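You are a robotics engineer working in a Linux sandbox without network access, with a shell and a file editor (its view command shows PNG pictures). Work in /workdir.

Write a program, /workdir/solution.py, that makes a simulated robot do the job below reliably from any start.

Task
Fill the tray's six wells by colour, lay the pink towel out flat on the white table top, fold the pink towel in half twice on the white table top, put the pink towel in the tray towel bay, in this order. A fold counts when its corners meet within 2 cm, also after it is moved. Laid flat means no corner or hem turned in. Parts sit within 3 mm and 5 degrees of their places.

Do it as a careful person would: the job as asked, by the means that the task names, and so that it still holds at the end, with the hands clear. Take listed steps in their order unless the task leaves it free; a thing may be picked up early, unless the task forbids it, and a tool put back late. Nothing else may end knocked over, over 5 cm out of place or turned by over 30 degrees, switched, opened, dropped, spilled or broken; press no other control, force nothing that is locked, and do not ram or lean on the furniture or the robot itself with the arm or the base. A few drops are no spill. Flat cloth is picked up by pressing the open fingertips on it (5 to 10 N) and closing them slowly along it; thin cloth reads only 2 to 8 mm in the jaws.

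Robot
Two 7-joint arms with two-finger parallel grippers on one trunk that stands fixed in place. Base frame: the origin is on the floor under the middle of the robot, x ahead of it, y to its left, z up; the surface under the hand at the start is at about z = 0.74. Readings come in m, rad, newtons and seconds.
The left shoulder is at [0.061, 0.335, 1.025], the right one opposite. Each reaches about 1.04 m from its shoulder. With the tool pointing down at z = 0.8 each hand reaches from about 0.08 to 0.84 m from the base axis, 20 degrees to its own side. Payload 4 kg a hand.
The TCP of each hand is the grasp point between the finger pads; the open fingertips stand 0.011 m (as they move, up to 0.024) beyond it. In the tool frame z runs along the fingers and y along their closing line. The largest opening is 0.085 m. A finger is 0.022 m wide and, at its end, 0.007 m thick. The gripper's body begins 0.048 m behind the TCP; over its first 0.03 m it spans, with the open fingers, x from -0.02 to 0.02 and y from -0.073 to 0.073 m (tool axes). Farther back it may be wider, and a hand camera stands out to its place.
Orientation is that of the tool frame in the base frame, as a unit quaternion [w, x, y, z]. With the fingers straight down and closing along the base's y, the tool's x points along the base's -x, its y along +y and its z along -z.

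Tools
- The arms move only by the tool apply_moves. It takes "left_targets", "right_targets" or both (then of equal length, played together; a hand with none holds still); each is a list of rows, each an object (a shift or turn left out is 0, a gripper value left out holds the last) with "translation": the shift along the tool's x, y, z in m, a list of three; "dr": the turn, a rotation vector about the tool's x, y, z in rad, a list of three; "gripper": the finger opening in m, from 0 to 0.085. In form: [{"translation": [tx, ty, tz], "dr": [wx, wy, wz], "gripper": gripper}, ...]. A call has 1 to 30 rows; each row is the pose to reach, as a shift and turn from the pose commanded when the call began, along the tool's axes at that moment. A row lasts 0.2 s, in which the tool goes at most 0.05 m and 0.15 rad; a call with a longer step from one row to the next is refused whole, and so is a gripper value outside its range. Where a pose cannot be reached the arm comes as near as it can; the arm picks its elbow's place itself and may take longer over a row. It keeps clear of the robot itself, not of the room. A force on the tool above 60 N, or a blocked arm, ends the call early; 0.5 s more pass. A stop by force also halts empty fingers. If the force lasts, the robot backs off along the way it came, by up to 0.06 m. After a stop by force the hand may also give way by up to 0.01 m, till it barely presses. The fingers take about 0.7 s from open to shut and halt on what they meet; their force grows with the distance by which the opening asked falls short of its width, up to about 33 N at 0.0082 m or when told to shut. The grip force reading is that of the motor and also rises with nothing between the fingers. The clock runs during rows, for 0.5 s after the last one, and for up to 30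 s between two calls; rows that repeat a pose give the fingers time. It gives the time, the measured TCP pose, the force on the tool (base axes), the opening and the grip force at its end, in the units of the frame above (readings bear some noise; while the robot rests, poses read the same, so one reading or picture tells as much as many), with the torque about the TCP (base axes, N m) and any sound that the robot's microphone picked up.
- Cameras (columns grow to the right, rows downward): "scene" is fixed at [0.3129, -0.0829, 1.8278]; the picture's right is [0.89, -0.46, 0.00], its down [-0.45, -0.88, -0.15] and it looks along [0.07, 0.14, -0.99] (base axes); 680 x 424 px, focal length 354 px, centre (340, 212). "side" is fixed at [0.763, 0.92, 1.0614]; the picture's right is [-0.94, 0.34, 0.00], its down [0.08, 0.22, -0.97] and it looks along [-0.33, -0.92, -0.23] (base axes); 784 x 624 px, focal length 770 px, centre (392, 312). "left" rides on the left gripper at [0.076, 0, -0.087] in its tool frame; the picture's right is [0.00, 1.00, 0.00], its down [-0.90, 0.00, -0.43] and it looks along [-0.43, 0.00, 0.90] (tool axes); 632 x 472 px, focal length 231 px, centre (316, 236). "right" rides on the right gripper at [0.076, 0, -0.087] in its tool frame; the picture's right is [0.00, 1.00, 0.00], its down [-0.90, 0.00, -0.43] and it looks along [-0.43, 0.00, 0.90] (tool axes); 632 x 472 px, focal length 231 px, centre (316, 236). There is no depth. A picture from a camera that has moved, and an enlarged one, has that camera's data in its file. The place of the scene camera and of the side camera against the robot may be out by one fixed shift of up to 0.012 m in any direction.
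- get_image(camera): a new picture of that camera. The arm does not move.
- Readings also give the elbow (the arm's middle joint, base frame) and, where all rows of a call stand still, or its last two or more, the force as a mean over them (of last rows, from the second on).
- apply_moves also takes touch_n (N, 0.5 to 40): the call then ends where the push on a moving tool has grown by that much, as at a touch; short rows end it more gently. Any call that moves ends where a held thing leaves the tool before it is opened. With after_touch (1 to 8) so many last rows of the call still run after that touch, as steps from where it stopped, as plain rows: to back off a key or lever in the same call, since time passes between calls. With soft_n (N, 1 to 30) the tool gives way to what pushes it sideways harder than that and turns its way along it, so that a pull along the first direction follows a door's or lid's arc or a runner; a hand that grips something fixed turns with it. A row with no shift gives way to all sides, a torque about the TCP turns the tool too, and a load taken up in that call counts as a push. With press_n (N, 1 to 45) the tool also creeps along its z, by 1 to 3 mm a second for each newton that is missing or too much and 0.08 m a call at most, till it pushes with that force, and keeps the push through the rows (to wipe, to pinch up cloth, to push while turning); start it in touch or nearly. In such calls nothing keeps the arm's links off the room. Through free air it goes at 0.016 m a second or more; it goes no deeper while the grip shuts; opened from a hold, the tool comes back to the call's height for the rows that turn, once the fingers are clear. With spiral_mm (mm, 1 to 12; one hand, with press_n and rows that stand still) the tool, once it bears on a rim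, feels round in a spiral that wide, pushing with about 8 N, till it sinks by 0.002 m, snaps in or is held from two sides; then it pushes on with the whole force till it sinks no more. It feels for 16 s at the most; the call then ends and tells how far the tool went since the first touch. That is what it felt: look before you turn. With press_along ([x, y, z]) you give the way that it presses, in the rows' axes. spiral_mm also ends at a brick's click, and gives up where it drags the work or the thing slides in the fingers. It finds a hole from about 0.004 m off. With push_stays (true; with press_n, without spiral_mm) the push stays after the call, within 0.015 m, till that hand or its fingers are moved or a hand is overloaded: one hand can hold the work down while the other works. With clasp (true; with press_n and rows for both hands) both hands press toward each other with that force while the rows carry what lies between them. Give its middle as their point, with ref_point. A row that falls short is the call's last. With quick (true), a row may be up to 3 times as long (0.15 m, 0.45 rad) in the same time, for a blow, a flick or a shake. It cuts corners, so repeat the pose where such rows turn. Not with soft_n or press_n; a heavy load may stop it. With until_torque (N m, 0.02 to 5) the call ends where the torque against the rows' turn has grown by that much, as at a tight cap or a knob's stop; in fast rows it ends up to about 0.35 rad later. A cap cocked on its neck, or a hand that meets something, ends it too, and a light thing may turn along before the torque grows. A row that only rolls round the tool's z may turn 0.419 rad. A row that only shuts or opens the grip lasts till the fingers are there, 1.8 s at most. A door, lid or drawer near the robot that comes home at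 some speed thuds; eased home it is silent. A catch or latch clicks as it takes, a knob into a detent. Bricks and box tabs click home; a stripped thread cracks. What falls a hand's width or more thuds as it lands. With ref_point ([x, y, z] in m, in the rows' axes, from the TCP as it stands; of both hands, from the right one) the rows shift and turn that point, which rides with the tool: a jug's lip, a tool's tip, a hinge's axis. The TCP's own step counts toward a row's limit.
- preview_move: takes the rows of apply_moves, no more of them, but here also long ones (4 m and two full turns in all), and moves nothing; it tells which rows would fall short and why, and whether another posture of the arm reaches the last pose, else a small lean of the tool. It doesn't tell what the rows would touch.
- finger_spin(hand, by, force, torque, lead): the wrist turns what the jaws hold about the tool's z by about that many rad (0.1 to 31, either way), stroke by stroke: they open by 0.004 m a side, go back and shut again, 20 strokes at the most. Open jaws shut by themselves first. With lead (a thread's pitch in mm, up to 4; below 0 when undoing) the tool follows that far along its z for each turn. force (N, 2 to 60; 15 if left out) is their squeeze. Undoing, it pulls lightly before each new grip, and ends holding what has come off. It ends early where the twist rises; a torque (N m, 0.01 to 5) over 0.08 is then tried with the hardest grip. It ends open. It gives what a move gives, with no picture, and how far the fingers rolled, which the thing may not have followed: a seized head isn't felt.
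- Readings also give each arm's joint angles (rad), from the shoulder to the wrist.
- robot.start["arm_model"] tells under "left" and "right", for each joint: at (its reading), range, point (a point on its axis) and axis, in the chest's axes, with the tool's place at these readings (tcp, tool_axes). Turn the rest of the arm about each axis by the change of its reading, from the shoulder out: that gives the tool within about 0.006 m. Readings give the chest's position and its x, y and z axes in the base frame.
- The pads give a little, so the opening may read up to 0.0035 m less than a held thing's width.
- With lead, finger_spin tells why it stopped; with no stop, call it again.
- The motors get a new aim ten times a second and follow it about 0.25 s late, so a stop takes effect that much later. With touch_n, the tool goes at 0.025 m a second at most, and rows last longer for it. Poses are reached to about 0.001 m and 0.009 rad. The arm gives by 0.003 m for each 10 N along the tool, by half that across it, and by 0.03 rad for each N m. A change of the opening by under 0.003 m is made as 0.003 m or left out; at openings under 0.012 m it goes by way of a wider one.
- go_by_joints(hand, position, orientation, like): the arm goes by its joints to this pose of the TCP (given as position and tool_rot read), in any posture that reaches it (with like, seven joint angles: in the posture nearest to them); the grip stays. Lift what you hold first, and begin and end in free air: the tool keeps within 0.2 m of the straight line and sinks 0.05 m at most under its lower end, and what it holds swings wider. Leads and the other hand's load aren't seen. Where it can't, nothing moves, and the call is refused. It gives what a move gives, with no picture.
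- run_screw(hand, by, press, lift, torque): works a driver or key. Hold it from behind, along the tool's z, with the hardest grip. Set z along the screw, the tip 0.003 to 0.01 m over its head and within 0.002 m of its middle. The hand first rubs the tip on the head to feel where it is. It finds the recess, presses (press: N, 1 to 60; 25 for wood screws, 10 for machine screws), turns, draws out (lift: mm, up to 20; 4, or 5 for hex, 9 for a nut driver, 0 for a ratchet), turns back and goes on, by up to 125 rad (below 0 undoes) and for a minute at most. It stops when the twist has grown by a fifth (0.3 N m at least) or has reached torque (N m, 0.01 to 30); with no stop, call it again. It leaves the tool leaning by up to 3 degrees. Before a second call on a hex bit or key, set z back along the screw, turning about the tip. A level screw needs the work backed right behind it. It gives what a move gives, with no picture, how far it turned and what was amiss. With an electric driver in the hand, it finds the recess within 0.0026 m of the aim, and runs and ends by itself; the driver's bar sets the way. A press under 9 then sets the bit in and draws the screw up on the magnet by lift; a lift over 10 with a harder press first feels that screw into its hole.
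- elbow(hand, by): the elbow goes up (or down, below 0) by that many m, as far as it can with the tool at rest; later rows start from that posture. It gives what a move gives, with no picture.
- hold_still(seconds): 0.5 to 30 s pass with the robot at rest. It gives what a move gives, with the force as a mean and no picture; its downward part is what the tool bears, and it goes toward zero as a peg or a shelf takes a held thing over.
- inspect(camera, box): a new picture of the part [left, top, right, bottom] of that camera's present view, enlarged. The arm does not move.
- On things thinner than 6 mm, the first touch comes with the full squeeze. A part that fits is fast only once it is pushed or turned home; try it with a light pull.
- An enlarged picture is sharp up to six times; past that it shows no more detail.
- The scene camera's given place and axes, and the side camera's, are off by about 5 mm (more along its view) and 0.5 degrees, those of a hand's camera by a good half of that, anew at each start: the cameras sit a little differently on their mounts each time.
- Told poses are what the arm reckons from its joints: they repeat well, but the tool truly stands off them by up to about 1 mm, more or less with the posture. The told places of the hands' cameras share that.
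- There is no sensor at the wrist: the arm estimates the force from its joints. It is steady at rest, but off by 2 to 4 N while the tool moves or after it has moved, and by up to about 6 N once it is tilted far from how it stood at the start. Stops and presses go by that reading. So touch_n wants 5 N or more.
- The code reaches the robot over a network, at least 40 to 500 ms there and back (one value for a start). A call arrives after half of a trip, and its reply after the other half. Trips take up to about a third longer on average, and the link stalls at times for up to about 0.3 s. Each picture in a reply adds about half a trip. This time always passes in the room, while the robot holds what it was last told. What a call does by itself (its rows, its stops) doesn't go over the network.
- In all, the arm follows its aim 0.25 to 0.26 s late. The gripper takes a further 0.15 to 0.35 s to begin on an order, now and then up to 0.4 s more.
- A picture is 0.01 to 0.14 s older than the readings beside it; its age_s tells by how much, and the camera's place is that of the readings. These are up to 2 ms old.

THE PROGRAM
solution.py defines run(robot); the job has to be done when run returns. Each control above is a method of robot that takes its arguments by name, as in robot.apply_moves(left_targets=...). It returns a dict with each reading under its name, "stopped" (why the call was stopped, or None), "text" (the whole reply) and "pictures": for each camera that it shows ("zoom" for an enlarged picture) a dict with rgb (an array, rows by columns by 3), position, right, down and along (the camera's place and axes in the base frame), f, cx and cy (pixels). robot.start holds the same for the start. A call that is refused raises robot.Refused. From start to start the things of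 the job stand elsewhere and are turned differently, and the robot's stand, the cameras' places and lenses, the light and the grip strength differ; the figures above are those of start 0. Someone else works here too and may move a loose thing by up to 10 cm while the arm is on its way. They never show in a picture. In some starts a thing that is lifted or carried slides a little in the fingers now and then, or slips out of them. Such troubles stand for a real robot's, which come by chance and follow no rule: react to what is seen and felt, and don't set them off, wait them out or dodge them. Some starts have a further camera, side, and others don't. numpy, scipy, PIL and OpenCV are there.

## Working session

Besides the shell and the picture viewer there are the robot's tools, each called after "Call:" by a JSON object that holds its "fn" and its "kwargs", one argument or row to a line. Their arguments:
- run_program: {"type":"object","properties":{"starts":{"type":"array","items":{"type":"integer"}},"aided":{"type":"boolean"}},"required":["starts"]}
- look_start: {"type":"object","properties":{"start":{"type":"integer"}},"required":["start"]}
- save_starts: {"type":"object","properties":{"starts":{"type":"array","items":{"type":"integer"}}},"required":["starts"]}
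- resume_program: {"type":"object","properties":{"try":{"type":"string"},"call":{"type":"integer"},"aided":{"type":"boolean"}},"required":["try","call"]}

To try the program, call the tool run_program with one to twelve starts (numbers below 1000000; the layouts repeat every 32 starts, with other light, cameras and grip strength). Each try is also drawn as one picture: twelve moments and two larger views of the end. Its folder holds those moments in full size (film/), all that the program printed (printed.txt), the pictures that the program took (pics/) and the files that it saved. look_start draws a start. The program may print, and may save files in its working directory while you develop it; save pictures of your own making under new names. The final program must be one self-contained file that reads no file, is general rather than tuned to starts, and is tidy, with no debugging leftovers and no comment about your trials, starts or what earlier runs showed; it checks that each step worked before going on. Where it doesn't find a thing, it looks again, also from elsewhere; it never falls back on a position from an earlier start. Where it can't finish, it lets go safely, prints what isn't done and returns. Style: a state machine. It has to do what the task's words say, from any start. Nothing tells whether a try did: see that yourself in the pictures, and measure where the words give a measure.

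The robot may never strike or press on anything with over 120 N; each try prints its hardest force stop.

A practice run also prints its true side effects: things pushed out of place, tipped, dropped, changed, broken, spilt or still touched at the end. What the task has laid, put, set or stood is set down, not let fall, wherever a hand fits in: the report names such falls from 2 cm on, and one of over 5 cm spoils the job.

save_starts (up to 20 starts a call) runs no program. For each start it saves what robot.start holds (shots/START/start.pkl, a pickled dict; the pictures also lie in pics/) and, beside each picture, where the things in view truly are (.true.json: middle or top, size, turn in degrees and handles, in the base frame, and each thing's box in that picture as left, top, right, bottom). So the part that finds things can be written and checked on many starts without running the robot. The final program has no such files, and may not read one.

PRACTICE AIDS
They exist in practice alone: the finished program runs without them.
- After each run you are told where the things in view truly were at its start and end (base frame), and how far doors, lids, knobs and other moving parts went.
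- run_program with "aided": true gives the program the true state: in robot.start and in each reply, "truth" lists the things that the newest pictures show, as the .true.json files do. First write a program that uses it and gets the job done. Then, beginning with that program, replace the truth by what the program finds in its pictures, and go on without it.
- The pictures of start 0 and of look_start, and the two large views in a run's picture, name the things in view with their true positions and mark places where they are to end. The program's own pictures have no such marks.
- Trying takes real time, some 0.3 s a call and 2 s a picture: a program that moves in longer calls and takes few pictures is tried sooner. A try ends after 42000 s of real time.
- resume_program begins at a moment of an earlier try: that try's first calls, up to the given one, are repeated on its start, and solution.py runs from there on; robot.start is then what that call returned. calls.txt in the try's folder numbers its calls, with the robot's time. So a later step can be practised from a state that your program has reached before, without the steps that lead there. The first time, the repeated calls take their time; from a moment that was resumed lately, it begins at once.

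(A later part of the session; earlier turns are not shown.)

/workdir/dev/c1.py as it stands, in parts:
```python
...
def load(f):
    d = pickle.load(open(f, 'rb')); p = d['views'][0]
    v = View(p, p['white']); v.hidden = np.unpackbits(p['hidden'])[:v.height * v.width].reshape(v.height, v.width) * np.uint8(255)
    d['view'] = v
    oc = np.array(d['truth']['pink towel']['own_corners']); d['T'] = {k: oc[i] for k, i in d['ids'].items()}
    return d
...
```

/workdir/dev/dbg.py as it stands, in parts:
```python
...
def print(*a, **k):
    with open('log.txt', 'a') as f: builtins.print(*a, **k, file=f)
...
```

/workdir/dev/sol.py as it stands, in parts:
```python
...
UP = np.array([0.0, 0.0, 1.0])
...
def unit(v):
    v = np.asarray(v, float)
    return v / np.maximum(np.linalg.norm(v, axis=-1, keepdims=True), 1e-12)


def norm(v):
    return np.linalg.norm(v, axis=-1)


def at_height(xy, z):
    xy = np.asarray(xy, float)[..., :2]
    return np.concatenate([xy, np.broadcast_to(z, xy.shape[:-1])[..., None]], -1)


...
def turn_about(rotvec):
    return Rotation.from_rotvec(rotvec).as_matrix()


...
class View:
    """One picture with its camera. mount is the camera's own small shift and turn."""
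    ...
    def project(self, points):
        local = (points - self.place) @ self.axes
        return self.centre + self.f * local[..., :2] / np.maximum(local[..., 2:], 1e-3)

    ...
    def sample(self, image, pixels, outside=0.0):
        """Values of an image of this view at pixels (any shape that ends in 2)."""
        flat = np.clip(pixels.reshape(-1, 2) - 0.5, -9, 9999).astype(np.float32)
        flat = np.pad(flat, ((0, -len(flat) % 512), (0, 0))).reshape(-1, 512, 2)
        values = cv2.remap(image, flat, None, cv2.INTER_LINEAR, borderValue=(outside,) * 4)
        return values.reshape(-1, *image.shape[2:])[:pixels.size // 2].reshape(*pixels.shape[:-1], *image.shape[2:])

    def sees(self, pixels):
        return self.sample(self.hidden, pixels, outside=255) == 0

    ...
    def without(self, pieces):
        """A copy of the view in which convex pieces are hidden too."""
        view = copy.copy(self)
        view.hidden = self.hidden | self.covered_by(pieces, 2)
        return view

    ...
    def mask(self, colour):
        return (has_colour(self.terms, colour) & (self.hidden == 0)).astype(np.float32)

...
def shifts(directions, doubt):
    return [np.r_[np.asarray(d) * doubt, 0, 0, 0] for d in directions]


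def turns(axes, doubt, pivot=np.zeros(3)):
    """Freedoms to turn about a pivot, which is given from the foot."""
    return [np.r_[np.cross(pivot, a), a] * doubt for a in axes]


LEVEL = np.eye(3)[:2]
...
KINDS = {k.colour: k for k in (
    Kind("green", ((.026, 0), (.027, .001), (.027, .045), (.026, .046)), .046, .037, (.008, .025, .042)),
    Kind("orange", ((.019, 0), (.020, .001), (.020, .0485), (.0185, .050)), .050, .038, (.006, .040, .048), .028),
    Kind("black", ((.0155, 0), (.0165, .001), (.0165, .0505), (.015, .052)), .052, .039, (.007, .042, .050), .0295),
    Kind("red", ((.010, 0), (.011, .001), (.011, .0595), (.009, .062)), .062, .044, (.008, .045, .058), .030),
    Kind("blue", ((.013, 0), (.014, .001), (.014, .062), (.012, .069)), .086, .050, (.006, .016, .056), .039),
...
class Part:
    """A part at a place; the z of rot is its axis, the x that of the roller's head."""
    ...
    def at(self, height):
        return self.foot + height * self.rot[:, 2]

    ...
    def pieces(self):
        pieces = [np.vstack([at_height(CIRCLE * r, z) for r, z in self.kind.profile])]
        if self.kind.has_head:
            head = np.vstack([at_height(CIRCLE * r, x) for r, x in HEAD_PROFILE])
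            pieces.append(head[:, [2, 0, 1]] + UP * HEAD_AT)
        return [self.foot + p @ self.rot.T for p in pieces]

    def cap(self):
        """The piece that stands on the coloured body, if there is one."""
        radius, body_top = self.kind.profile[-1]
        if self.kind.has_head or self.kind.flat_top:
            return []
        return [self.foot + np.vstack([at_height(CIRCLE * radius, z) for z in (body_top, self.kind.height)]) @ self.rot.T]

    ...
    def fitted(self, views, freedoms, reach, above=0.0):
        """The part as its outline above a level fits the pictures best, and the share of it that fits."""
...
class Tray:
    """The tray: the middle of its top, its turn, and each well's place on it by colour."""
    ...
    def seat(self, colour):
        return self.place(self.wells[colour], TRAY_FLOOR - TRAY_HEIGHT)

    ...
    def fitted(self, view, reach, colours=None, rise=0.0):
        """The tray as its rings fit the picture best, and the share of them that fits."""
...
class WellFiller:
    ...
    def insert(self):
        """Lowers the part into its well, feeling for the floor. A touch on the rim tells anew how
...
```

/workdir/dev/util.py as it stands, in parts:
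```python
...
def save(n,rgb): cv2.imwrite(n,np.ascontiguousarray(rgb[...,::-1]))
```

```bash
cd /workdir/runs; grep -v "KEEP\|TELL" 075_start34/log.txt | awk '/DROPPED/{f=1} f' | sed -n 8,26p | cut -c1-170; grep -v "KEEP\|TELL" 075_start44/log.txt | sed -n 1,30p | cut -c1-170; ls 075_start44 075_start44/pics | head -80 | tr '\n' ' '
```

```text
[  88.6] astray [0.4893 0.2306 0.74  ] 1.7488 err [-106.2  141.3 -131. ] TILT 1
[  88.6] == choose black
[  88.6] == approach black
[  95.1] sight black [0.4903 0.2319 0.74  ] 0.6727 err [-105.7  141.9 -131. ] TILT 1
[  95.1] == approach black
[ 103.5] sight black [0.4899 0.2314 0.74  ] 0.7182 err [-106.1  141.4 -131. ] TILT 1
[ 103.5] == approach black
[ 108.2] sight black [0.4901 0.2319 0.74  ] 0.8 err [-105.9  141.9 -131. ] TILT 1
[ 108.2] == approach black
[ 112.8] sight black [0.49   0.2316 0.74  ] 0.8182 err [-106.   141.6 -131. ] TILT 1
[ 112.8] == approach black
[ 117.4] sight black [0.4904 0.2322 0.74  ] 0.7909 err [-105.6  142.2 -131. ] TILT 1
[ 117.4] == approach black
[ 122.0] sight black [0.4902 0.2317 0.74  ] 0.7636 err [-105.8  141.7 -131. ] TILT 1
[ 122.0] == approach black
[ 126.6] sight black [0.4906 0.2321 0.74  ] 0.7455 err [-105.4  142.1 -131. ] TILT 1
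[ 126.6] == approach black
[ 131.2] sight black [0.4902 0.2315 0.74  ] 0.6545 err [-105.8  141.5 -131. ] TILT 1
[ 131.2] == approach black
[   0.0] == prepare None
[  16.1] == locate tray None
[  30.4] mount [ 0.2854  0.8326 -2.6129  1.8434 -2.9148 -1.3097] 0.0001 [0.3425 0.2694 0.7639] cam-tcp [-0.478  -0.322   0.1215]
[  30.4] == survey None
[  38.9] found {'green': 'err [-1.2 -0.8  0. ]', 'orange': 'err [-1.8 -0.6  0. ]', 'black': 'err [0.2 0.4 0. ]', 'red': 'err [-0.5 -0.6  0. ]', 'blue': 'err [ 0.5 -0.2  0
[  38.9] == choose None
[  38.9] == approach black
[  45.3] sight black [ 0.4595 -0.0487  0.74  ] 0.6727 err [-0.5  0.3  0. ]
[  45.3] == grasp black
[  47.8] sight black [ 0.4594 -0.0491  0.74  ] 0.6091 err [-0.6 -0.1  0. ]
[  57.4] grip -0.0002 5.3
[  58.7] grip -0.0007 19.3
[  58.7] == carry black
[  62.6] held black [-1.0983 -0.9614 -0.0247] share 0.8571 tilt 0.5463 err [-0.5 -0.8 -0.5] TILT 1
[  62.6] == insert black
[  68.2] rise -19.8831 stopped in row 2 (left hand): the force on the tool changed  err [-0.5 -0.2 -0.9]
[  68.2] == release black
[  70.9] == choose black
[  70.9] == approach red
[  74.0] sight red [0.5005 0.2508 0.74  ] 0.8 err [-0.5 -0.2  0. ]
[  74.0] == grasp red
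[  76.5] sight red [0.5004 0.2508 0.74  ] 0.8182 err [-0.6 -0.2  0. ]
[  82.7] grip -0.0004 18.5
[  82.7] == carry red
[  88.1] DROPPED red 5 call 46
carry: dropped
[  88.1] == set down red
[  90.9] == search red
[ 114.9] sits red 0.344 [-0.3316  0.2698 -0.7793] 0.2487
[ 114.9] == choose red
075_start44: calls.txt film film.png k01_relief.pkl k02_relief.pkl k03_relief.pkl k04_relief.pkl k05_relief.pkl k06_relief.pkl k07_relief.pkl k08_relief.pkl k09_relief.pkl k10_corner.pkl k11_corner.pkl k12_corner.pkl k13_corner.pkl k14_corner.pkl k15_corner.pkl k16_corner.pkl k17_corner.pkl k18_corner.pkl k19_corner.pkl k20_corner.pkl k21_corner.pkl k22_relief.pkl k23_corner.pkl k24_corner.pkl k25_corner.pkl k26_relief.pkl k27_corner.pkl k28_corner.pkl k29_relief.pkl k30_relief.pkl k31_relief.pkl k32_relief.pkl k33_relief.pkl k34_relief.pkl k35_relief.pkl log.txt pics printed.txt solution.py  075_start44/pics: 000_left.json 000_left.png 000_right.json 000_right.png 000_scene.json 000_scene.png 000_side.json 000_side.png 006_left.json 006_left.png 009_left.json 009_left.png 010_zoom.json 010_zoom.png 012_left.json 012_left.png 013_zoom.json 013_zoom.png 016_left.json 016_left.png 017_zoom.json 017_zoom.png 020_left.json 020_left.png 022_left.json 022_left.png 025_left.json 025_left.png 026_zoom.json 026_zoom.png 028_left.json 028_left.png 029_zoom.json 029_zoom.png 038_left.json 
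```

```bash
cd /workdir/dev; cat src/30_things.py
```

```text
# ------------------------------------------------------------------ the parts and the tray

@dataclass(frozen=True)
class Kind:
    """A part's shape: radii at heights above its foot, as far as it has its colour."""
    colour: str
    profile: tuple
    height: float
    grip_at: float      # height of the place that is taken between the pads
    plain_at: tuple     # heights without a label
    label_at: float = None

    @property
    def radius(self):
        return max(r for r, _ in self.profile)

    @property
    def has_head(self):
        return self.colour == "purple"

    @property
    def flat_top(self):
        return self.profile[-1][1] == self.height

    @property
    def grip_width(self):
        return 2 * (HEAD_RADIUS if self.has_head else self.radius)


HEAD_RADIUS, HEAD_AT, HEAD_HALF = 0.009, 0.104, 0.025
HEAD_PROFILE = ((0.005, -0.018), (0.009, -0.014), (0.009, 0.014), (0.005, 0.018))
KINDS = {k.colour: k for k in (
    Kind("green", ((.026, 0), (.027, .001), (.027, .045), (.026, .046)), .046, .037, (.008, .025, .042)),
    Kind("orange", ((.019, 0), (.020, .001), (.020, .0485), (.0185, .050)), .050, .038, (.006, .040, .048), .028),
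    Kind("black", ((.0155, 0), (.0165, .001), (.0165, .0505), (.015, .052)), .052, .039, (.007, .042, .050), .0295),
    Kind("red", ((.010, 0), (.011, .001), (.011, .0595), (.009, .062)), .062, .044, (.008, .045, .058), .030),
    Kind("blue", ((.013, 0), (.014, .001), (.014, .062), (.012, .069)), .086, .050, (.006, .016, .056), .039),
    Kind("purple", ((.005, 0), (.006, .001), (.006, .088)), .113, .091, (.030, .050, .070, .104)))}

TRAY_HEIGHT = 0.024
TRAY_FLOOR = 0.005
RING_WIDTH = 0.006
TRAY_HALF = np.array([0.109, 0.152])    # along the row of wells, and from the bay to the wells
BAY_SHIFT = -0.044
BAY_HALF = 0.101
CIRCLE = heading(np.linspace(0, 2 * math.pi, 48, endpoint=False))


class Part:
    """A part at a place; the z of rot is its axis, the x that of the roller's head."""

    def __init__(self, kind, foot, rot=np.eye(3)):
        self.kind, self.foot, self.rot = kind, np.array(foot, float), rot

    def at(self, height):
        return self.foot + height * self.rot[:, 2]

    @property
    def tilt(self):
        return math.acos(np.clip(self.rot[2, 2], -1, 1))

    def unlike(self, other):
        """Whether another part of this kind is turned so that its outline is clearly another."""
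        alike = np.diag(self.rot.T @ other.rot)
        return (min(alike[2], abs(alike[0])) if self.kind.has_head else abs(alike[2])) < 0.95

    def pieces(self):
        pieces = [np.vstack([at_height(CIRCLE * r, z) for r, z in self.kind.profile])]
        if self.kind.has_head:
            head = np.vstack([at_height(CIRCLE * r, x) for r, x in HEAD_PROFILE])
            pieces.append(head[:, [2, 0, 1]] + UP * HEAD_AT)
        return [self.foot + p @ self.rot.T for p in pieces]

    def cap(self):
        """The piece that stands on the coloured body, if there is one."""
        radius, body_top = self.kind.profile[-1]
        if self.kind.has_head or self.kind.flat_top:
            return []
        return [self.foot + np.vstack([at_height(CIRCLE * radius, z) for z in (body_top, self.kind.height)]) @ self.rot.T]

    def surface(self):
        """Points all over the part and under its overhang, for keeping clear of it."""
        kind = self.kind
        heights = np.linspace(0, kind.height, round(kind.height / 0.008))
        points = [at_height(CIRCLE[::3] * kind.radius, z) for z in heights]
        if kind.has_head:
            points += [at_height(CIRCLE[::12] * HEAD_RADIUS, x)[:, [2, 0, 1]] + UP * z
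                       for x in np.linspace(-HEAD_HALF, HEAD_HALF, 7) for z in (HEAD_AT, 0.08, 0.055)]
        return self.foot + np.vstack(points) @ self.rot.T

    def fitted(self, views, freedoms, reach, above=0.0):
        """The part as its outline above a level fits the pictures best, and the share of it that fits."""
        def outline(view, foot, rot):
            part = Part(self.kind, foot, rot)
            points, normals = silhouette(view, part.pieces(), part.cap())
            return [(self.kind.colour, points[points[:, 2] > above], normals[points[:, 2] > above])]
        foot, rot, share = fit_outline(views, outline, self.foot, self.rot, freedoms, reach)
        return Part(self.kind, foot, rot), share

    def turned(self, rotvec, height):
        """The part, turned about the place on its axis at a height."""
        rot = turn_about(rotvec) @ self.rot
        return Part(self.kind, self.at(height) - height * rot[:, 2], rot)

    def best_fitted(self, view, freedoms, offsets, swings=np.zeros((1, 3))):
        """The best of several fits that begin at offsets from here, and swung about the place of the grip."""
        fits = [Part(self.kind, self.foot + offset, self.rot).turned(swing, self.kind.grip_at).fitted([view], freedoms, 0.005)
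                for offset in offsets for swing in swings]
        return max(fits, key=lambda fit: fit[1] - 8 * norm(fit[0].foot - self.foot))

    def overlap(self, view):
        """How well the part's outline and its colour cover each other near it, 0 to 1."""
        drawn = view.covered_by(self.pieces())
        rim = max(2, round(0.006 * view.f / norm(self.foot - view.place)))
        around = (cv2.dilate(drawn, np.ones((2 * rim + 1,) * 2)) > drawn) & (view.hidden == 0)
        drawn = drawn > view.covered_by(self.cap())
        inside = drawn & (view.hidden == 0)
        mask = view.mask(self.kind.colour)
        return max(0.0, (mask[inside].sum() - mask[around].sum()) / max(inside.sum(), 0.5 * drawn.sum(), 1))


def standing_scores(view, kind, feet):
    """For each foot, how much the view looks as if the part stood there (NaN if hidden).
    The top counts most, since a glossy side seen from above mirrors the table."""
    mask = view.mask(kind.colour)
    facing = at_height(unit((view.place - feet)[:, :2]), 0.0)[:, None]
    aside = at_height(left_of(facing), 0.0)

    def ring(degrees, radius, heights):
        turn = heading(np.radians(degrees))
        around = feet[:, None] + radius * (turn[:, :1] * facing + turn[:, 1:] * aside)
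        return view.project(np.concatenate([around + UP * z for z in heights], 1))
    inner = [ring([-40, 0, 40], 0.8 * kind.radius, kind.plain_at)]
    outer = [ring([-90, 90], kind.radius + 0.007, kind.plain_at[:3])]
    if kind.flat_top:
        inner.append(ring(range(0, 360, 20), kind.radius - 0.003, [kind.height]))
        outer.append(ring(range(105, 256, 30), kind.radius + 0.005, [kind.height]))
    inner, outer = np.concatenate(inner, 1), np.concatenate(outer, 1)
    scores = view.sample(mask, inner).mean(1) - view.sample(mask, outer).mean(1)
    return np.where(view.sees(inner).mean(1) > 0.8, scores, np.nan)


def find_standing(views, kind, feet):
    """The standing part among the given feet that the views agree on best, or None."""
    scores = np.array([standing_scores(v, kind, feet) for v in views])
    agreed = np.nansum(scores, 0) / (np.isfinite(scores).sum(0) + 0.3)
    best = agreed.argmax()
    if agreed[best] < 0.25:
        return None
    able = [v for v, s in zip(views, scores) if s[best] > 0.2]
    view = min(able, key=lambda v: norm(v.place - feet[best]) / v.f)
    part = Part(kind, feet[best])
    if not kind.flat_top:
        sight = at_height(unit((feet[best] - view.place)[:2]), 0.0)
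        spins = np.arange(0, math.pi, math.pi / 12) if kind.has_head else [0.0]

        def likeness(part):
            return sum(part.overlap(v) for v in able)
        part = max((Part(kind, part.foot, turn_about(UP * s)) for s in spins), key=likeness)
        part = max((Part(kind, part.foot + d * sight, part.rot) for d in np.arange(-0.021, 0.022, 0.003)), key=likeness)
    part, _ = part.fitted([view], shifts(LEVEL, 0.004) + turns([UP], 0.3 * kind.has_head), 0.005)
    return part if part.overlap(view) > 0.2 else None


def grid(low, high, step):
    xs, ys = (np.arange(a, b, step) for a, b in zip(low, high))
    return np.stack(np.meshgrid(xs, ys, indexing="ij"), -1)


class Tray:
    """The tray: the middle of its top, its turn, and each well's place on it by colour."""

    def __init__(self, top, rot, wells):
        self.top, self.rot, self.wells = np.array(top, float), rot, wells

    def place(self, xy, z=0.0):
        return self.top + at_height(xy, z) @ self.rot.T

    def well(self, colour):
        return self.place(self.wells[colour])

    def seat(self, colour):
        return self.place(self.wells[colour], TRAY_FLOOR - TRAY_HEIGHT)

    def ring(self, colour, wider=0.0):
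        return self.place(self.wells[colour] + CIRCLE * (KINDS[colour].radius + RING_WIDTH + wider))

    def rings(self):
        return np.vstack([self.ring(c) for c in self.wells])

    def local(self, points):
        return ((at_height(points, 0.0) - self.top) @ self.rot)[..., :2]

    def covers(self, points, margin=0.0):
        return (np.abs(self.local(points)) < TRAY_HALF + margin).all(-1)

    def in_bay(self, points, margin=0.0):
        return (np.abs(self.local(points) - [0.0, BAY_SHIFT]) < BAY_HALF + margin).all(-1)

    def ground(self, places):
        """The points of the table and of the tray that lie at places."""
        heights = np.select([self.in_bay(places), self.covers(places)], [TRAY_FLOOR - TRAY_HEIGHT, 0.0], -TRAY_HEIGHT)
        return at_height(places, self.top[2] + heights)

    def ring_outline(self, view, colour):
        points = self.ring(colour)
        pixels = view.project(points)
        normals = left_of(unit(np.roll(pixels, -1, 0) - np.roll(pixels, 1, 0)))
        return points, normals * np.sign(((pixels - pixels.mean(0)) * normals).sum())

    def fitted(self, view, reach, colours=None, rise=0.0):
        """The tray as its rings fit the picture best, and the share of them that fits."""
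        def outline(view, top, rot):
            return [(c, *Tray(top, rot, self.wells).ring_outline(view, c)) for c in colours or self.wells]
        middle = self.rings().mean(0) - self.top
        freedoms = shifts(LEVEL, reach) + shifts([UP], rise) + turns([UP], 5 * reach, middle)
        top, rot, share = fit_outline([view], outline, self.top, self.rot, freedoms, reach)
        return Tray(top, rot, self.wells), share

    def followed(self, view, reach=0.014):
        """Like fitted, for a tray that may have slid some way."""
        steps = at_height(grid((-reach, -reach), (reach, reach), 0.002).reshape(-1, 2), 0.0)
        score = -norm(steps)
        for colour in self.wells:
            inside, outside = (view.sample(view.mask(colour), view.project(self.ring(colour, wider) + steps[:, None]))
                               for wider in (-0.003, 0.003))
            score += (inside * (1 - outside)).sum(1)
        return Tray(self.top + steps[score.argmax()], self.rot, self.wells).fitted(view, 0.004)


def plan_map(views, colour, places, z):
    """For each place on a level, the share of the views that show the colour there."""
    shown = seen = 0
    for view in views:
        pixels = view.project(at_height(places, z))
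        shown = shown + view.sample(view.mask(colour), pixels)
        seen = seen + view.sees(pixels)
    return (shown / np.maximum(seen, 1)).astype(np.float32)


def largest_patch(mask):
    count, labels, stats, _ = cv2.connectedComponentsWithStats(mask.astype(np.uint8))
    return labels == 1 + stats[1:, cv2.CC_STAT_AREA].argmax() if count > 1 else np.zeros(mask.shape, bool)


def find_tray(views, table_z, wells=None):
    """The tray by its wood, and the wells by their coloured rings unless they are known."""
    step, top_z = 0.002, table_z + TRAY_HEIGHT
    places = grid((0.15, -0.5), (0.95, 0.7), step)
    wood = cv2.morphologyEx((plan_map(views, "wood", places, top_z) > 0.4).astype(np.uint8),
                            cv2.MORPH_CLOSE, np.ones((3, 3)))
    wood = largest_patch(wood)
    if wood.sum() < 50:
        return None
    middle, sides, degrees = cv2.minAreaRect((places[wood] * 1000).astype(np.float32))
    if np.abs(np.sort(sides) / 2000 - TRAY_HALF).max() > 0.012:
        return None
    rot = turn_about(UP * math.radians(degrees + (90 if sides[0] > sides[1] else 0)))
    tray = Tray(at_height(np.array(middle) / 1000, top_z), rot, wells or {})
    strip = grid((-TRAY_HALF[0], BAY_SHIFT + BAY_HALF), TRAY_HALF, step)

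    def colours_on(spots):
        return {c: plan_map(views, c, tray.place(spots), top_z) for c in KINDS}
    ends = [colours_on(strip), colours_on(-strip)]
    amounts = [sum(np.sqrt(m.sum()) for m in end.values()) for end in ends]
    if amounts[1] > amounts[0]:
        tray.rot = rot @ turn_about(UP * math.pi)
    if not wells:
        for colour, shown in ends[int(amounts[1] > amounts[0])].items():
            radius = (KINDS[colour].radius + RING_WIDTH) / step
            distance = norm(grid((-25, -25), (26, 26), 1))
            disc, around = distance < radius, np.abs(distance - radius - 2) < 1.5
            match = cv2.filter2D(shown, -1, disc / disc.sum() - around / around.sum(), borderType=cv2.BORDER_CONSTANT)
            if match.max() < 0.25:
                return None
            tray.wells[colour] = strip[np.unravel_index(match.argmax(), match.shape)]
    return tray


def calibrate(views, tray):
    """Finds the camera's seat on its mount, the tray's height and the wells' exact places
    from views of the rings from several sides. Returns mount, tray and the misfit."""
    colours = list(tray.wells)
    edges = []
    for view in views:
        pixels, which = [], []
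        near, _ = tray.followed(view)
        for k, colour in enumerate(colours):
            alone, share = near.fitted(view, 0.004, [colour], rise=0.008)
            points, normals = alone.ring_outline(view, colour)
            offset, found, _ = view.edges(colour, view.project(points), normals, 4)
            if share > 0.5:
                pixels.append((view.project(points) + offset[:, None] * normals)[found])
                which += [k] * found.sum()
        if pixels:
            edges.append((view, np.vstack(pixels), np.array(which)))
    if len(edges) < 3 or len(set(np.concatenate([which for _, _, which in edges]))) < len(colours):
        raise Setback("the wells' rings are not seen well enough")
    radii = np.array([KINDS[c].radius + RING_WIDTH for c in colours])
    doubts = np.r_[[0.003] * 3, [0.006] * 3, 0.0003, 0.0003, [0.01] * 2 * len(colours)]
    first = np.array([tray.well(c)[:2] for c in colours])

    def misfits(x):
        values = x * doubts
        centres = first + values[8:].reshape(-1, 2)
        result = []
        for view, pixels, which in edges:
            view.remount(values[:6])
            ground = view.on_level(pixels, tray.top[2] + values[6])[:, :2]
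            result.append((norm(ground - centres[which]) - radii[which] - values[7]) / 0.0005)
        return np.concatenate(result + [x])
    solution = least_squares(misfits, np.zeros(len(doubts)), loss="soft_l1")
    values = solution.x * doubts
    centres = at_height(first + values[8:].reshape(-1, 2), 0.0)
    shift = at_height((centres[:, :2] - first).mean(0), values[6])
    wells = dict(zip(colours, ((centres - at_height(tray.top + shift, 0.0)) @ tray.rot)[:, :2]))
    return values[:6], Tray(tray.top + shift, tray.rot, wells), 0.0005 * np.median(np.abs(solution.fun))
```

```bash
cd /workdir/runs; grep -n "^ *20[0-4]\b\|^ *21[67]\b" 075_start38/calls.txt | cut -c1-400; grep -h REACH 069_*/log.txt 07[0-5]_*/log.txt | sed 's/.*far as the arm can: //' | sed 's/row[s]* [0-9, -]*//g; s/short by.*//; s/(1 is at the shoulder)//' | sort | uniq -c | sort -rn | head; grep -h REACH 069_*/log.txt | cut -c1-330 | head -8
```

```text
200:200 300.8 s get_image
201:201 303.1 s apply_moves
202:202 303.1 s get_image
203:203 306.8 s apply_moves
204:204 308.9 s apply_moves
216:216 323.8 s get_image
217:217 327.1 s apply_moves
     49 (: the arm would meet the robot's body; 
     19 (: joint 1 at its end ; 
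     12 (: joint 6, 7 at its end ; 
      9 (: joint 7 at its end ; 
      3 (: the arm would meet the other arm; 
      1 (: joint 4 at its end ; 
   REACH 402 ['right hand out of reach, approached as far as the arm can: row 15 (row 15: the arm would meet the other arm; short by 0.023 m and 0.0 rad)']
   REACH 702 ['left hand out of reach, approached as far as the arm can: row 7 (row 7: the arm would meet the other arm; short by 0.012 m and 0.0 rad)']
   REACH 703 ['left hand out of reach, approached as far as the arm can: row 5 (row 5: the arm would meet the other arm; short by 0.016 m and 0.0 rad)']
```

```bash
cd /workdir/dev; sed -n 150,259p src/20_vision.py
```

```text
        if camera in HANDS:
            view.hide_hand(self.arms.pose(camera), self.arms.width(camera))
        return view

    def look(self, camera):
        view = self._view(camera, self.robot.get_image(camera=camera)["pictures"][camera])
        view.balance(self.table_z)
        self.whole[camera] = view
        return view

    def facing(self, xy, distance, leans=((0.0, 0.0),)):
        """Poses of the left hand that have a place in the middle of what its camera sees past the
        fingers, one for each lean, and leant further all alike if the arm's reach calls for it."""
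        outward = unit(xy - self.arms.shoulder["left"][:2])
        yaw = nearest_turn(math.pi, self.arms.middle_yaw("left", xy))
        for extra in sorted(np.arange(-0.4, 0.9, 0.04), key=abs):
            poses = [Pose(at_height(xy, self.table_z), yaw, lean + extra * outward) for lean in leans]
            poses = [pose.but(by=-pose.rot @ [0.076 - 0.09 * distance, 0.0, distance - 0.087]) for pose in poses]
            if all(self.arms.reaches("left", pose) for pose in poses):
                return poses
        raise Setback("the left hand cannot look there")

    def close_up(self, whole, camera, points, margin=12):
        """An enlarged picture of the points, from where the whole view was taken."""
        pixels = whole.project(np.asarray(points).reshape(-1, 3))
        size = np.array([whole.width, whole.height])
        span = size * np.clip(((np.ptp(pixels, axis=0) + 2 * margin) / size).max(), 1 / 5, 1)
        corner = np.clip((pixels.min(0) + pixels.max(0) - span) / 2, 0, size - span)
        box = [int(v) for v in (*corner, *(corner + span))]
        return self._view(camera, self.robot.inspect(camera=camera, box=box)["pictures"]["zoom"])


def resample(outline, count):
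    """Evenly spaced places on a closed polygon: the edge each lies on and how far along it."""
    lengths = norm(np.roll(outline, -1, 0) - outline)
    ends = np.cumsum(lengths)
    at = (np.arange(count) + 0.5) / count * ends[-1]
    edge = np.searchsorted(ends, at)
    return edge, 1 - (ends[edge] - at) / lengths[edge]


def silhouette(view, pieces, covers=(), count=110):
    """Points on the outline of convex pieces, clear of those that only cover them, and the
    outline's normals in the picture."""
    pixels = [view.project(p).astype(np.float32) for p in (*pieces, *covers)]
    hulls = [cv2.convexHull(p, returnPoints=False)[:, 0] for p in pixels]
    points, normals = [], []
    for k, (piece, flat, hull) in enumerate(zip(pieces, pixels, hulls)):
        edge, share = resample(flat[hull], count // len(pieces))
        a, b = hull[edge], np.roll(hull, -1)[edge]
        point = piece[a] + share[:, None] * (piece[b] - piece[a])
        normal = left_of(unit(flat[b] - flat[a]))
        normal *= np.sign(((flat[a] - flat[hull].mean(0)) * normal).sum(1, keepdims=True))
        free = [all(cv2.pointPolygonTest(pixels[j][hulls[j]], tuple(p), True) < -2
                    for j in range(len(pixels)) if j != k) for p in view.project(point).tolist()]
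        points.append(point[free])
        normals.append(normal[free])
    return np.vstack(points), np.vstack(normals)


def fit_outline(views, outline, foot, rot, freedoms, reach):
    """Shifts and turns a rigid thing till its outline lies on the edges of its colours.

    outline(view, foot, rot) lists (colour, points, normals); each of the freedoms is a shift
    and a turn about the foot, as large as the doubt in it; reach is how far off the
    outline may be at first. Returns the new foot and rot and the share that fits."""
    freedoms = np.asarray(freedoms, float)
    per_metre = np.mean([view.f / norm(foot - view.place) for view in views])
    fine = max(0.6, 0.00025 * per_metre)
    amounts = np.zeros(len(freedoms))
    fitting = 0.0
    for scale in (1.0, 1.0, 0.6, 0.35, 0.2, 0.1, 0.0):
        search = max(3, round(scale * reach * per_metre), round(4 * fine))
        twist = amounts @ freedoms
        origin = foot + twist[:3]
        slopes, offsets, visible = [], [], 0
        outlines = [(view, *piece) for view in views for piece in outline(view, origin, turn_about(twist[3:]) @ rot)]
        for view, colour, points, normals in outlines:
            if len(points):
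                pixels = view.project(points)
                offset, found, seen = view.edges(colour, pixels, normals, search)
                moved = points + 0.01 * (freedoms[:, None, :3] + np.cross(freedoms[:, None, 3:], points - origin))
                slopes.append((100 * (view.project(moved) - pixels) * normals).sum(-1).T[found])
                offsets.append(offset[found])
                visible += seen.sum()
        if sum(map(len, offsets)) < 8:
            return foot, rot, 0.0
        slopes, offsets = np.vstack(slopes), np.concatenate(offsets)
        step = np.zeros(len(freedoms))
        for width in np.geomspace(max(fine, search / 2), max(fine, search / 6), 4):
            weights = 0.25 / width ** 2 / (1 + ((offsets - slopes @ step) / width) ** 2) ** 2
            step = np.linalg.solve((slopes.T * weights) @ slopes + np.eye(len(step)),
                                   (slopes.T * weights) @ offsets - amounts)
        amounts = amounts + step
        fitting = (np.abs(offsets - slopes @ step) < 2.5 * fine).sum() / max(visible, 20)
    twist = amounts @ freedoms
    return foot + twist[:3], turn_about(twist[3:]) @ rot, fitting


def shifts(directions, doubt):
    return [np.r_[np.asarray(d) * doubt, 0, 0, 0] for d in directions]


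def turns(axes, doubt, pivot=np.zeros(3)):
    """Freedoms to turn about a pivot, which is given from the foot."""
    return [np.r_[np.cross(pivot, a), a] * doubt for a in axes]


LEVEL = np.eye(3)[:2]
```

```bash
cd /workdir/runs/075_start44; ls pics | grep png | sed -n 22,40p | tr '\n' ' '; python3 - <<'EOF'
import pickle,sys
sys.path.insert(0,'/workdir/dev')
d=pickle.load(open('k01_relief.pkl','rb'))
for k,v in d['truth'].items(): print(k, v.get('centre'), v.get('tilt'))
t=d['tray_']; print(t['top']); 
import numpy as np
for c,w in t['wells'].items(): print(c, (t['top']+t['rot']@np.r_[w,0]).round(4))
EOF
```

```text
050_left.png 051_zoom.png 064_left.png 066_left.png 069_left.png 071_left.png 074_left.png 075_zoom.png 077_left.png 078_zoom.png 081_left.png 082_zoom.png 084_left.png 085_zoom.png 088_left.png 089_zoom.png 095_left.png 096_zoom.png 104_left.png green mask cup [0.413, 0.374, 0.768] 0
orange scrub pot [0.351, 0.392, 0.77] 0
blue toner flask [0.31, 0.351, 0.788] 0
black charcoal tub [0.254, 0.366, 0.771] 0
red balm stick [0.262, 0.396, 0.775] 90
purple face roller [0.362, 0.345, 0.801] 0
pink towel [0.728, 0.18, 0.759] None
white table top None None
tray towel bay None None
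roller holder [0.598, 0.393, 0.753] 0
facial tray [0.34, 0.269, 0.752] 0
folded grey t-shirt [0.429, -0.785, 0.749] 0
[0.34060503 0.27079704 0.764     ]
green [0.4115 0.3749 0.764 ]
orange [0.3493 0.3938 0.764 ]
black [0.2524 0.3673 0.764 ]
red [0.2893 0.3995 0.764 ]
blue [0.3075 0.3515 0.764 ]
purple [0.3595 0.3457 0.764 ]
```

```bash
cd /workdir/runs/075_start44; ls pics | grep png | sed -n 14,23p | tr '\n' ' '; sed -n 46,66p calls.txt | tr '\n' ';'; python3 - <<'EOF'
from PIL import Image
import glob
fs=[f for f in sorted(glob.glob('pics/*_zoom.png')) if 50<=int(f[5:8])<=70]
print(fs)
ims=[Image.open(f).convert('RGB').resize((500,374)) for f in fs[:4]]
W=Image.new('RGB',(1000,748))
for i,m in enumerate(ims): W.paste(m,(500*(i%2),374*(i//2)))
W.save('/tmp/a.png')
EOF
```

```text
025_left.png 026_zoom.png 028_left.png 029_zoom.png 038_left.png 039_zoom.png 047_left.png 048_zoom.png 050_left.png 051_zoom.png 46 88.1 s apply_moves;47 89.5 s apply_moves;48 90.9 s apply_moves;49 93.4 s apply_moves;50 93.7 s get_image;51 96.1 s apply_moves;52 96.5 s get_image;53 99.1 s apply_moves;54 99.3 s get_image;55 103.0 s apply_moves;56 103.2 s get_image;57 107.2 s apply_moves;58 107.5 s get_image;59 107.8 s inspect;60 111.1 s apply_moves;61 111.3 s get_image;62 111.7 s inspect;63 114.9 s apply_moves;64 115.2 s get_image;65 115.5 s inspect;66 120.7 s apply_moves;['pics/051_zoom.png']
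```

```bash
cd /workdir/runs/075_start44; ls pics | grep png | tr '\n' ' ' | cut -c1-1500; cat pics/048_zoom.json | head -c 600; python3 - <<'EOF'
from PIL import Image
import glob
fs=['pics/047_left.png','pics/048_zoom.png','pics/051_zoom.png','pics/064_left.png']
ims=[Image.open(f).convert('RGB').resize((500,374)) for f in fs[:4]]
W=Image.new('RGB',(1000,748))
for i,m in enumerate(ims): W.paste(m,(500*(i%2),374*(i//2)))
W.save('/tmp/a.png')
EOF
```

```text
000_left.png 000_right.png 000_scene.png 000_side.png 006_left.png 009_left.png 010_zoom.png 012_left.png 013_zoom.png 016_left.png 017_zoom.png 020_left.png 022_left.png 025_left.png 026_zoom.png 028_left.png 029_zoom.png 038_left.png 039_zoom.png 047_left.png 048_zoom.png 050_left.png 051_zoom.png 064_left.png 066_left.png 069_left.png 071_left.png 074_left.png 075_zoom.png 077_left.png 078_zoom.png 081_left.png 082_zoom.png 084_left.png 085_zoom.png 088_left.png 089_zoom.png 095_left.png 096_zoom.png 104_left.png 105_zoom.png 107_left.png 108_zoom.png 114_left.png 115_zoom.png 122_left.png 123_zoom.png 125_left.png 126_zoom.png 132_left.png 133_zoom.png 141_left.png 142_zoom.png 145_left.png 146_zoom.png 148_left.png 150_zoom.png 157_left.png 158_zoom.png 165_left.png 167_left.png 169_left.png 172_left.png 174_left.png 176_left.png 178_left.png 181_left.png 183_left.png 184_zoom.png 186_left.png 187_zoom.png 189_left.png 190_zoom.png 193_left.png 195_left.png 197_left.png 199_left.png 201_left.png 204_left.png 206_left.png 208_left.png 211_left.png 212_zoom.png 214_left.png 215_zoom.png 217_left.png 218_zoom.png 220_left.png 222_left.png 225_left.png 227_left.png 229_left.png 231_left.png 233_left.png 236_left.png 238_left.png 239_zoom.png 241_left.png 242_zoom.png 244_left.png 245_zoom.png 248_left.png 250_left.png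 252_left.png 254_left.png 256_left.png 258_left.png 260_left.png 263_left.png 265_left.png 266_zoom.png 268_left.png 269_zoom.png 271_left.png 272_zoom.png 274
{"position": [0.5844, 0.2263, 0.9815], "right": [-0.2598, -0.9657, -0.0024], "down": [-0.8119, 0.2171, 0.5419], "along": [-0.5228, 0.1428, -0.8404], "f": 1148.6, "cx": 325.9, "cy": 437.2, "age_s": 0.055}
```

View /tmp/a.png

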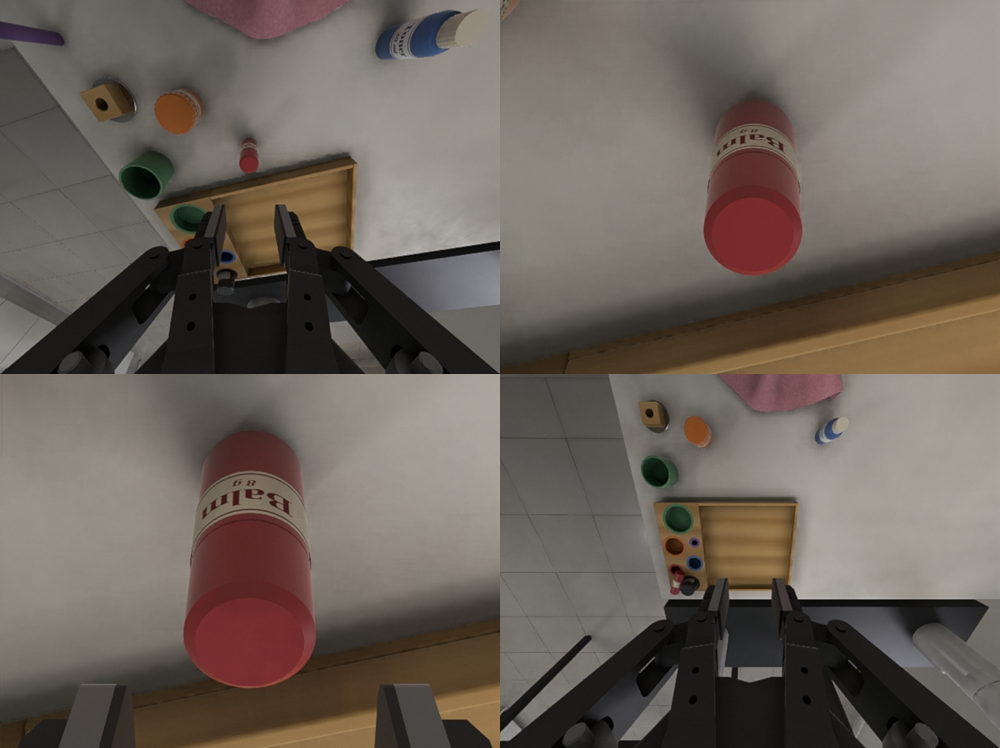

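```bash
cd /workdir/dev; cat t21.py; sed -n 1,150p src/20_vision.py
```

```text
from off import *
import time
def in_well(tray,seated,c): return Part(KINDS[c], tray.seat(c), seated.get(c,np.eye(3)))
for f in sorted(glob.glob(sys.argv[1]+'/k01_wells.pkl')):
    d=load(f); tray=Tray(**d['tray']); out=[]; t0=time.time()
    hid=[v.hidden.copy() for v in d['views']]
    parts={c:in_well(tray,d['seated'],c) for c in KINDS}
    for c,part in parts.items():
        for v,h in zip(d['views'],hid):
            v.hidden=h.copy()
            for o in parts.values():
                if o is not part and norm(o.foot-v.place)<norm(part.foot-v.place)+0.005: v.hide(o.pieces()+o.cap(),2)
        fr=shifts(LEVEL,0.001)+shifts([UP],0.003)+turns(LEVEL,0.03)+turns([UP],0.2*part.kind.has_head)
        p,share=part.fitted(d['views'],fr,0.004,above=tray.top[2]+0.004)
        out.append('%s %.2f %4.1f %4.1f %3.1f'%(c[:3],share,norm((p.foot-part.foot)[:2])*1000,(p.foot-part.foot)[2]*1000,math.degrees(p.tilt)))
    print(f.split('/')[2].ljust(12),' | '.join(out))

# ------------------------------------------------------------------ the cameras

# Hue (degrees) and saturation of the log colour ratios, after white balance: the range
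# of the hue, then the least saturation where a gloss pales it, the usual least and the most.
COLOURS = {"green": (135, 205, 0.12, 0.22, 9.0), "orange": (44, 68, 0.30, 0.74, 9.0),
           "red": (4, 42, 0.30, 0.66, 9.0), "blue": (215, 264, 0.12, 0.30, 9.0),
           "purple": (266, 325, 0.12, 0.21, 9.0), "wood": (60, 88, 0.30, 0.36, 0.88),
           "pink": (-14, 38, 0.14, 0.19, 0.72)}


def colour_terms(rgb, white):
    """Hue, saturation and log brightness of pixels, against the table's white."""
    r, g, b = np.moveaxis(np.log((rgb + 2.0) / (white + 2.0)), -1, 0)
    across, along = r - g, 1.155 * ((r + g) / 2 - b)
    return (np.degrees(np.arctan2(along, across)) + 30) % 360 - 30, np.hypot(across, along), (r + g + b) / 3


def has_colour(terms, colour, pale=False):
    hue, saturation, brightness = terms
    if colour == "black":
        return (brightness < (-0.7 if pale else -0.9)) & (saturation < (0.42 if pale else 0.36))
    hue_from, hue_to, palest, least, most = COLOURS[colour]
    return (hue > hue_from) & (hue < hue_to) & (saturation > (palest if pale else least)) & (saturation < most)


class View:
    """One picture with its camera. mount is the camera's own small shift and turn."""

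    def __init__(self, picture, white, mount=np.zeros(6)):
        self.rgb = cv2.GaussianBlur(picture["rgb"].astype(np.float32), (0, 0), 0.8)
        self.height, self.width = self.rgb.shape[:2]
        self.f = picture["f"]
        self.centre = np.array([picture["cx"], picture["cy"]], float)
        self.told_place = np.array(picture["position"], float)
        self.told_axes = np.array([picture["right"], picture["down"], picture["along"]], float).T
        self.white = white
        self.hidden = np.zeros((self.height, self.width), np.uint8)
        self.remount(mount)

    def remount(self, mount):
        self.place = self.told_place + self.told_axes @ mount[:3]
        self.axes = self.told_axes @ turn_about(mount[3:])

    def project(self, points):
        local = (points - self.place) @ self.axes
        return self.centre + self.f * local[..., :2] / np.maximum(local[..., 2:], 1e-3)

    def rays(self, pixels):
        return at_height((pixels - self.centre) / self.f, 1.0) @ self.axes.T

    def on_level(self, pixels, z):
        rays = self.rays(pixels)
        return self.place + rays * (z - self.place[2]) / np.minimum(rays[..., 2:], -1e-3)

    def sample(self, image, pixels, outside=0.0):
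        """Values of an image of this view at pixels (any shape that ends in 2)."""
        flat = np.clip(pixels.reshape(-1, 2) - 0.5, -9, 9999).astype(np.float32)
        flat = np.pad(flat, ((0, -len(flat) % 512), (0, 0))).reshape(-1, 512, 2)
        values = cv2.remap(image, flat, None, cv2.INTER_LINEAR, borderValue=(outside,) * 4)
        return values.reshape(-1, *image.shape[2:])[:pixels.size // 2].reshape(*pixels.shape[:-1], *image.shape[2:])

    def sees(self, pixels):
        return self.sample(self.hidden, pixels, outside=255) == 0

    def covered_by(self, pieces, margin=0):
        """The pixels that convex pieces in front of the camera take up."""
        covered = np.zeros((self.height, self.width), np.uint8)
        for piece in pieces:
            hull = cv2.convexHull(np.clip(self.project(piece), -2e4, 2e4).astype(np.int32))
            cv2.fillConvexPoly(covered, hull, 255)
            if margin:
                cv2.polylines(covered, [hull], True, 255, 2 * margin)
        return covered

    def hide(self, pieces, margin=0):
        """Marks what convex pieces take up as not to be used."""
        self.hidden |= self.covered_by(pieces, margin)

    def without(self, pieces):
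        """A copy of the view in which convex pieces are hidden too."""
        view = copy.copy(self)
        view.hidden = self.hidden | self.covered_by(pieces, 2)
        return view

    def hide_hand(self, pose, opening):
        for box in hand_boxes(opening)[:-1]:
            corners = np.array(list(itertools.product(*np.maximum(box, [-1, -1, -0.09]).T)))
            points = pose.xyz + corners @ pose.rot.T
            if ((points - self.place) @ self.axes[:, 2]).min() > 0.005:
                self.hide([points], margin=round(self.f * 0.015))

    def terms(self):
        return colour_terms(self.rgb, self.white)

    def mask(self, colour):
        return (has_colour(self.terms, colour) & (self.hidden == 0)).astype(np.float32)

    def balance(self, table_z):
        """Takes the white from the bare table, where enough of it is in view."""
        pixels = np.stack(np.meshgrid(np.arange(4, self.width, 8), np.arange(4, self.height, 8)), -1) + 0.5
        ground = self.on_level(pixels, table_z)
        rgb = self.sample(self.rgb, pixels)
        bare = self.sees(pixels) & (np.abs(ground[..., 0] - 0.58) < 0.3) & (np.abs(ground[..., 1]) < 0.45)
        if self.white is None:
            pale = bare & (rgb.max(-1) < 1.45 * rgb.min(-1))
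            pale = rgb[pale] if pale.sum() > 50 else rgb.reshape(-1, 3)
            redness = np.log((pale[:, 0] + 2) / (pale[:, 1] + 2))
            self.white = np.median(pale[redness < np.percentile(redness, 15) + 0.1], 0)
        _, saturation, brightness = colour_terms(rgb, self.white)
        bare &= (saturation < 0.15) & (brightness > -0.6)
        if bare.mean() > 0.12:
            self.white = np.median(rgb[bare], 0)

    def edges(self, colour, pixels, normals, reach):
        """Looks along the outward normals for the edge at which the colour ends. Returns how
        far from the pixels that is, whether an edge was found, and whether one could be."""
        half = max(2, round(self.f / 200))
        steps = np.arange(-reach - half - 1, reach + half + 2)
        line = pixels[:, None] + steps[:, None] * normals[:, None]
        aside = left_of(normals)[:, None] * half / 4
        rgb = sum(self.sample(self.rgb, line + k * aside) for k in range(-2, 3)) / 5
        seen = self.sees(line)
        coloured = np.cumsum(has_colour(colour_terms(rgb, self.white), colour, pale=True), 1)
        slope = norm(np.gradient(rgb, axis=1))
        at = np.arange(half + 1, len(steps) - half - 1)
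        inside = (coloured[:, at - 1] - coloured[:, at - half - 1]) / half
        outside = (coloured[:, at + half + 1] - coloured[:, at + 1]) / half
        peak = (slope[:, at] >= slope[:, at - 1]) & (slope[:, at] > slope[:, at + 1]) & seen[:, at]
        quality = peak * slope[:, at] / (slope[:, at] + 4) * inside * (1 - 0.6 * outside)
        best = (quality * np.exp(-(steps[at] / reach) ** 2)).argmax(1)
        rows = np.arange(len(pixels))
        before, top, after = (slope[rows, at[best] + k] for k in (-1, 0, 1))
        offset = steps[at[best]] + 0.5 * (after - before) / np.maximum(2 * top - before - after, 1e-6)
        return offset, quality[rows, best] > 0.17, seen[:, len(steps) // 2]


class Eyes:
    """Takes pictures with the hand cameras and the scene camera."""

    def __init__(self, robot, arms):
        self.robot, self.arms = robot, arms
        self.table_z = TABLE_Z
        self.mount = {h: np.zeros(6) for h in (*HANDS, "scene")}
        self.whole = {}

    def _view(self, camera, picture):
        view = View(picture, self.whole[camera].white if camera in self.whole else None, self.mount[camera])
        if camera in HANDS:
```

```bash
cd /workdir/dev; head -30 off.py; cat > t24.py <<'EOF'
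from off import *
import json
from PIL import Image
def shown(part, views, above):
    kind = part.kind
    heights = [z for z in (*kind.plain_at, kind.profile[-1][1] - 0.002) if part.at(z)[2] > above]
    hits = seen = 0
    for view in views:
        facing = at_height(unit((view.place - part.foot)[:2]), 0.0)
        pixels = view.project(np.array([part.at(z) + 0.8 * kind.radius * turn_about(UP * a) @ facing for z in heights for a in (-0.7, 0, 0.7)]))
        hits += view.sample(view.mask(kind.colour), pixels).sum(); seen += view.sees(pixels).sum()
    return hits / max(seen, 1)
def row(name, views, tray, seated):
    parts={c:Part(KINDS[c], tray.seat(c), seated.get(c,np.eye(3))) for c in KINDS}; out=[]
    for c,part in parts.items():
        vs=[v.without([p for o in parts.values() if o is not part and o.kind.colour in seated and norm(o.foot-v.place)<norm(part.foot-v.place)+0.005 for p in o.pieces()+o.cap()]) for v in views]
        fr=shifts(LEVEL,0.001)+shifts([UP],0.003)+turns(LEVEL,0.03)+turns([UP],0.2*part.kind.has_head)
        p,share=part.fitted(vs,fr,0.004,above=tray.top[2]+0.004)
        out.append('%s %.2f %.2f'%(c[:3],share,shown(part,vs,tray.top[2]+0.008)))
    print(name.ljust(12),' | '.join(out))
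for f in sorted(glob.glob('../runs/07*/k*_wells.pkl')):
    d=load(f); row(f.split('/')[2], d['views'], Tray(**d['tray']), d['seated'])
d=load('../runs/075_start44/k01_relief.pkl'); tray=Tray(**d['tray_'])
for ns,seated in (((75,78,82),{'black':np.eye(3)}),((184,187,190),{c:np.eye(3) for c in KINDS})):
    vs=[]
    for n in ns:
        p=json.load(open('../runs/075_start44/pics/%03d_zoom.json'%n)); p['rgb']=np.array(Image.open('../runs/075_start44/pics/%03d_zoom.png'%n).convert('RGB'))
        vs.append(View(p,d['views'][0].white,d['mount']['left']))
    row('44', vs, tray, seated)
EOF
python3 t24.py
```

```text
import pickle, glob, sys
import sol
from sol import *
sol.note = lambda *a: None
def view_of(p):
    v = View(p, p['white']); v.raw = p['rgb']; v.hidden = np.unpackbits(p['hidden'])[:v.height * v.width].reshape(v.height, v.width) * np.uint8(255); return v
def load(f):
    d = pickle.load(open(f, 'rb')); d['views'] = [view_of(p) for p in d['views']]; return d
def draw(d, r=None, size=420, label=''):
    r = r or Relief(d['views'], d['low'], d['high'], 0.74)
    places = grid(r.middle - 0.25, r.middle + 0.25, 0.5 / size)[:size, :size]
    v = d['views'][0]
    rgb = v.sample(v.rgb, v.project(at_height(places, 0.746)))[..., ::-1]
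    rgb = np.clip(rgb * 190 / v.white[::-1], 0, 255).astype(np.uint8)
    col = cv2.applyColorMap(np.clip(r.value(r.height, places) / 0.045 * 255, 0, 255).astype(np.uint8), cv2.COLORMAP_TURBO)
    col[~r.value(r.covered, places)] = 255
    rgb, col = (np.ascontiguousarray(x[::-1, ::-1]) for x in (rgb, col))
    def px(xy): q = (r.middle + 0.25 - np.asarray(xy)[:2]) * size / 0.5; return int(q[1]), int(q[0])
    for p in r.outline[r.is_hem]: cv2.circle(rgb, px(p), 1, (255, 0, 0), -1)
    for c in r.corners: cv2.circle(rgb, px(c.xy), 7, (0, 255, 255), 2)
    pairs = r.hem_pairs()
    if pairs: cv2.line(rgb, px(pairs[0][0].xy), px(pairs[0][1].xy), (0, 0, 0), 2)
    t = d['truth'].get('pink towel')
    if t:
        for k, c in enumerate(t['own_corners']):
            for im in (rgb, col): cv2.circle(im, px(c), 3, (0, 160, 0), -1)
        label += ' %d%%' % (100 * t['lies_open'])
    cv2.putText(rgb, label + (' FLAT' if r.lies_flat() else ''), (4, 14), 0, .5, (0, 0, 0), 1)
    return rgb, col
def sheet(rows, out='/workdir/dev/m1.png'):
073_start1   gre 0.91 1.00 | ora 0.76 1.00 | bla 0.69 0.80 | red 0.69 0.99 | blu 0.69 1.00 | pur 0.68 0.86
073_start20  gre 0.96 1.00 | ora 0.78 1.00 | bla 0.81 0.77 | red 0.73 0.93 | blu 0.56 0.82 | pur 0.20 0.41
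075_start32  gre 0.80 1.00 | ora 0.80 1.00 | bla 0.78 0.71 | red 0.76 0.94 | blu 0.51 1.00 | pur 0.49 0.63
075_start36  gre 0.96 1.00 | ora 0.80 1.00 | bla 0.89 0.77 | red 0.69 0.81 | blu 0.58 0.95 | pur 0.64 0.78
075_start41  gre 0.98 0.89 | ora 0.89 1.03 | bla 0.92 0.98 | red 0.71 1.04 | blu 0.54 1.00 | pur 0.58 0.73
075_start48  gre 0.88 0.89 | ora 0.80 1.00 | bla 0.76 0.91 | red 0.76 0.87 | blu 0.45 1.00 | pur 0.56 0.70
075_start52  gre 0.92 1.00 | ora 0.88 1.00 | bla 0.86 0.96 | red 0.74 0.92 | blu 0.68 1.06 | pur 0.70 0.84
075_start56  gre 0.93 1.00 | ora 0.88 1.00 | bla 0.78 0.82 | red 0.79 0.96 | blu 0.67 1.00 | pur 0.61 0.73
075_start60  gre 0.96 1.00 | ora 0.82 1.00 | bla 0.81 0.85 | red 0.76 0.89 | blu 0.54 1.03 | pur 0.61 0.95
44           gre 0.28 1.00 | ora 0.13 1.00 | bla 0.88 0.89 | red 0.18 0.70 | blu 0.16 0.93 | pur 0.04 0.36
44           gre 0.98 1.00 | ora 0.94 1.00 | bla 0.92 0.90 | red 0.16 0.65 | blu 0.65 1.00 | pur 0.53 0.64
```

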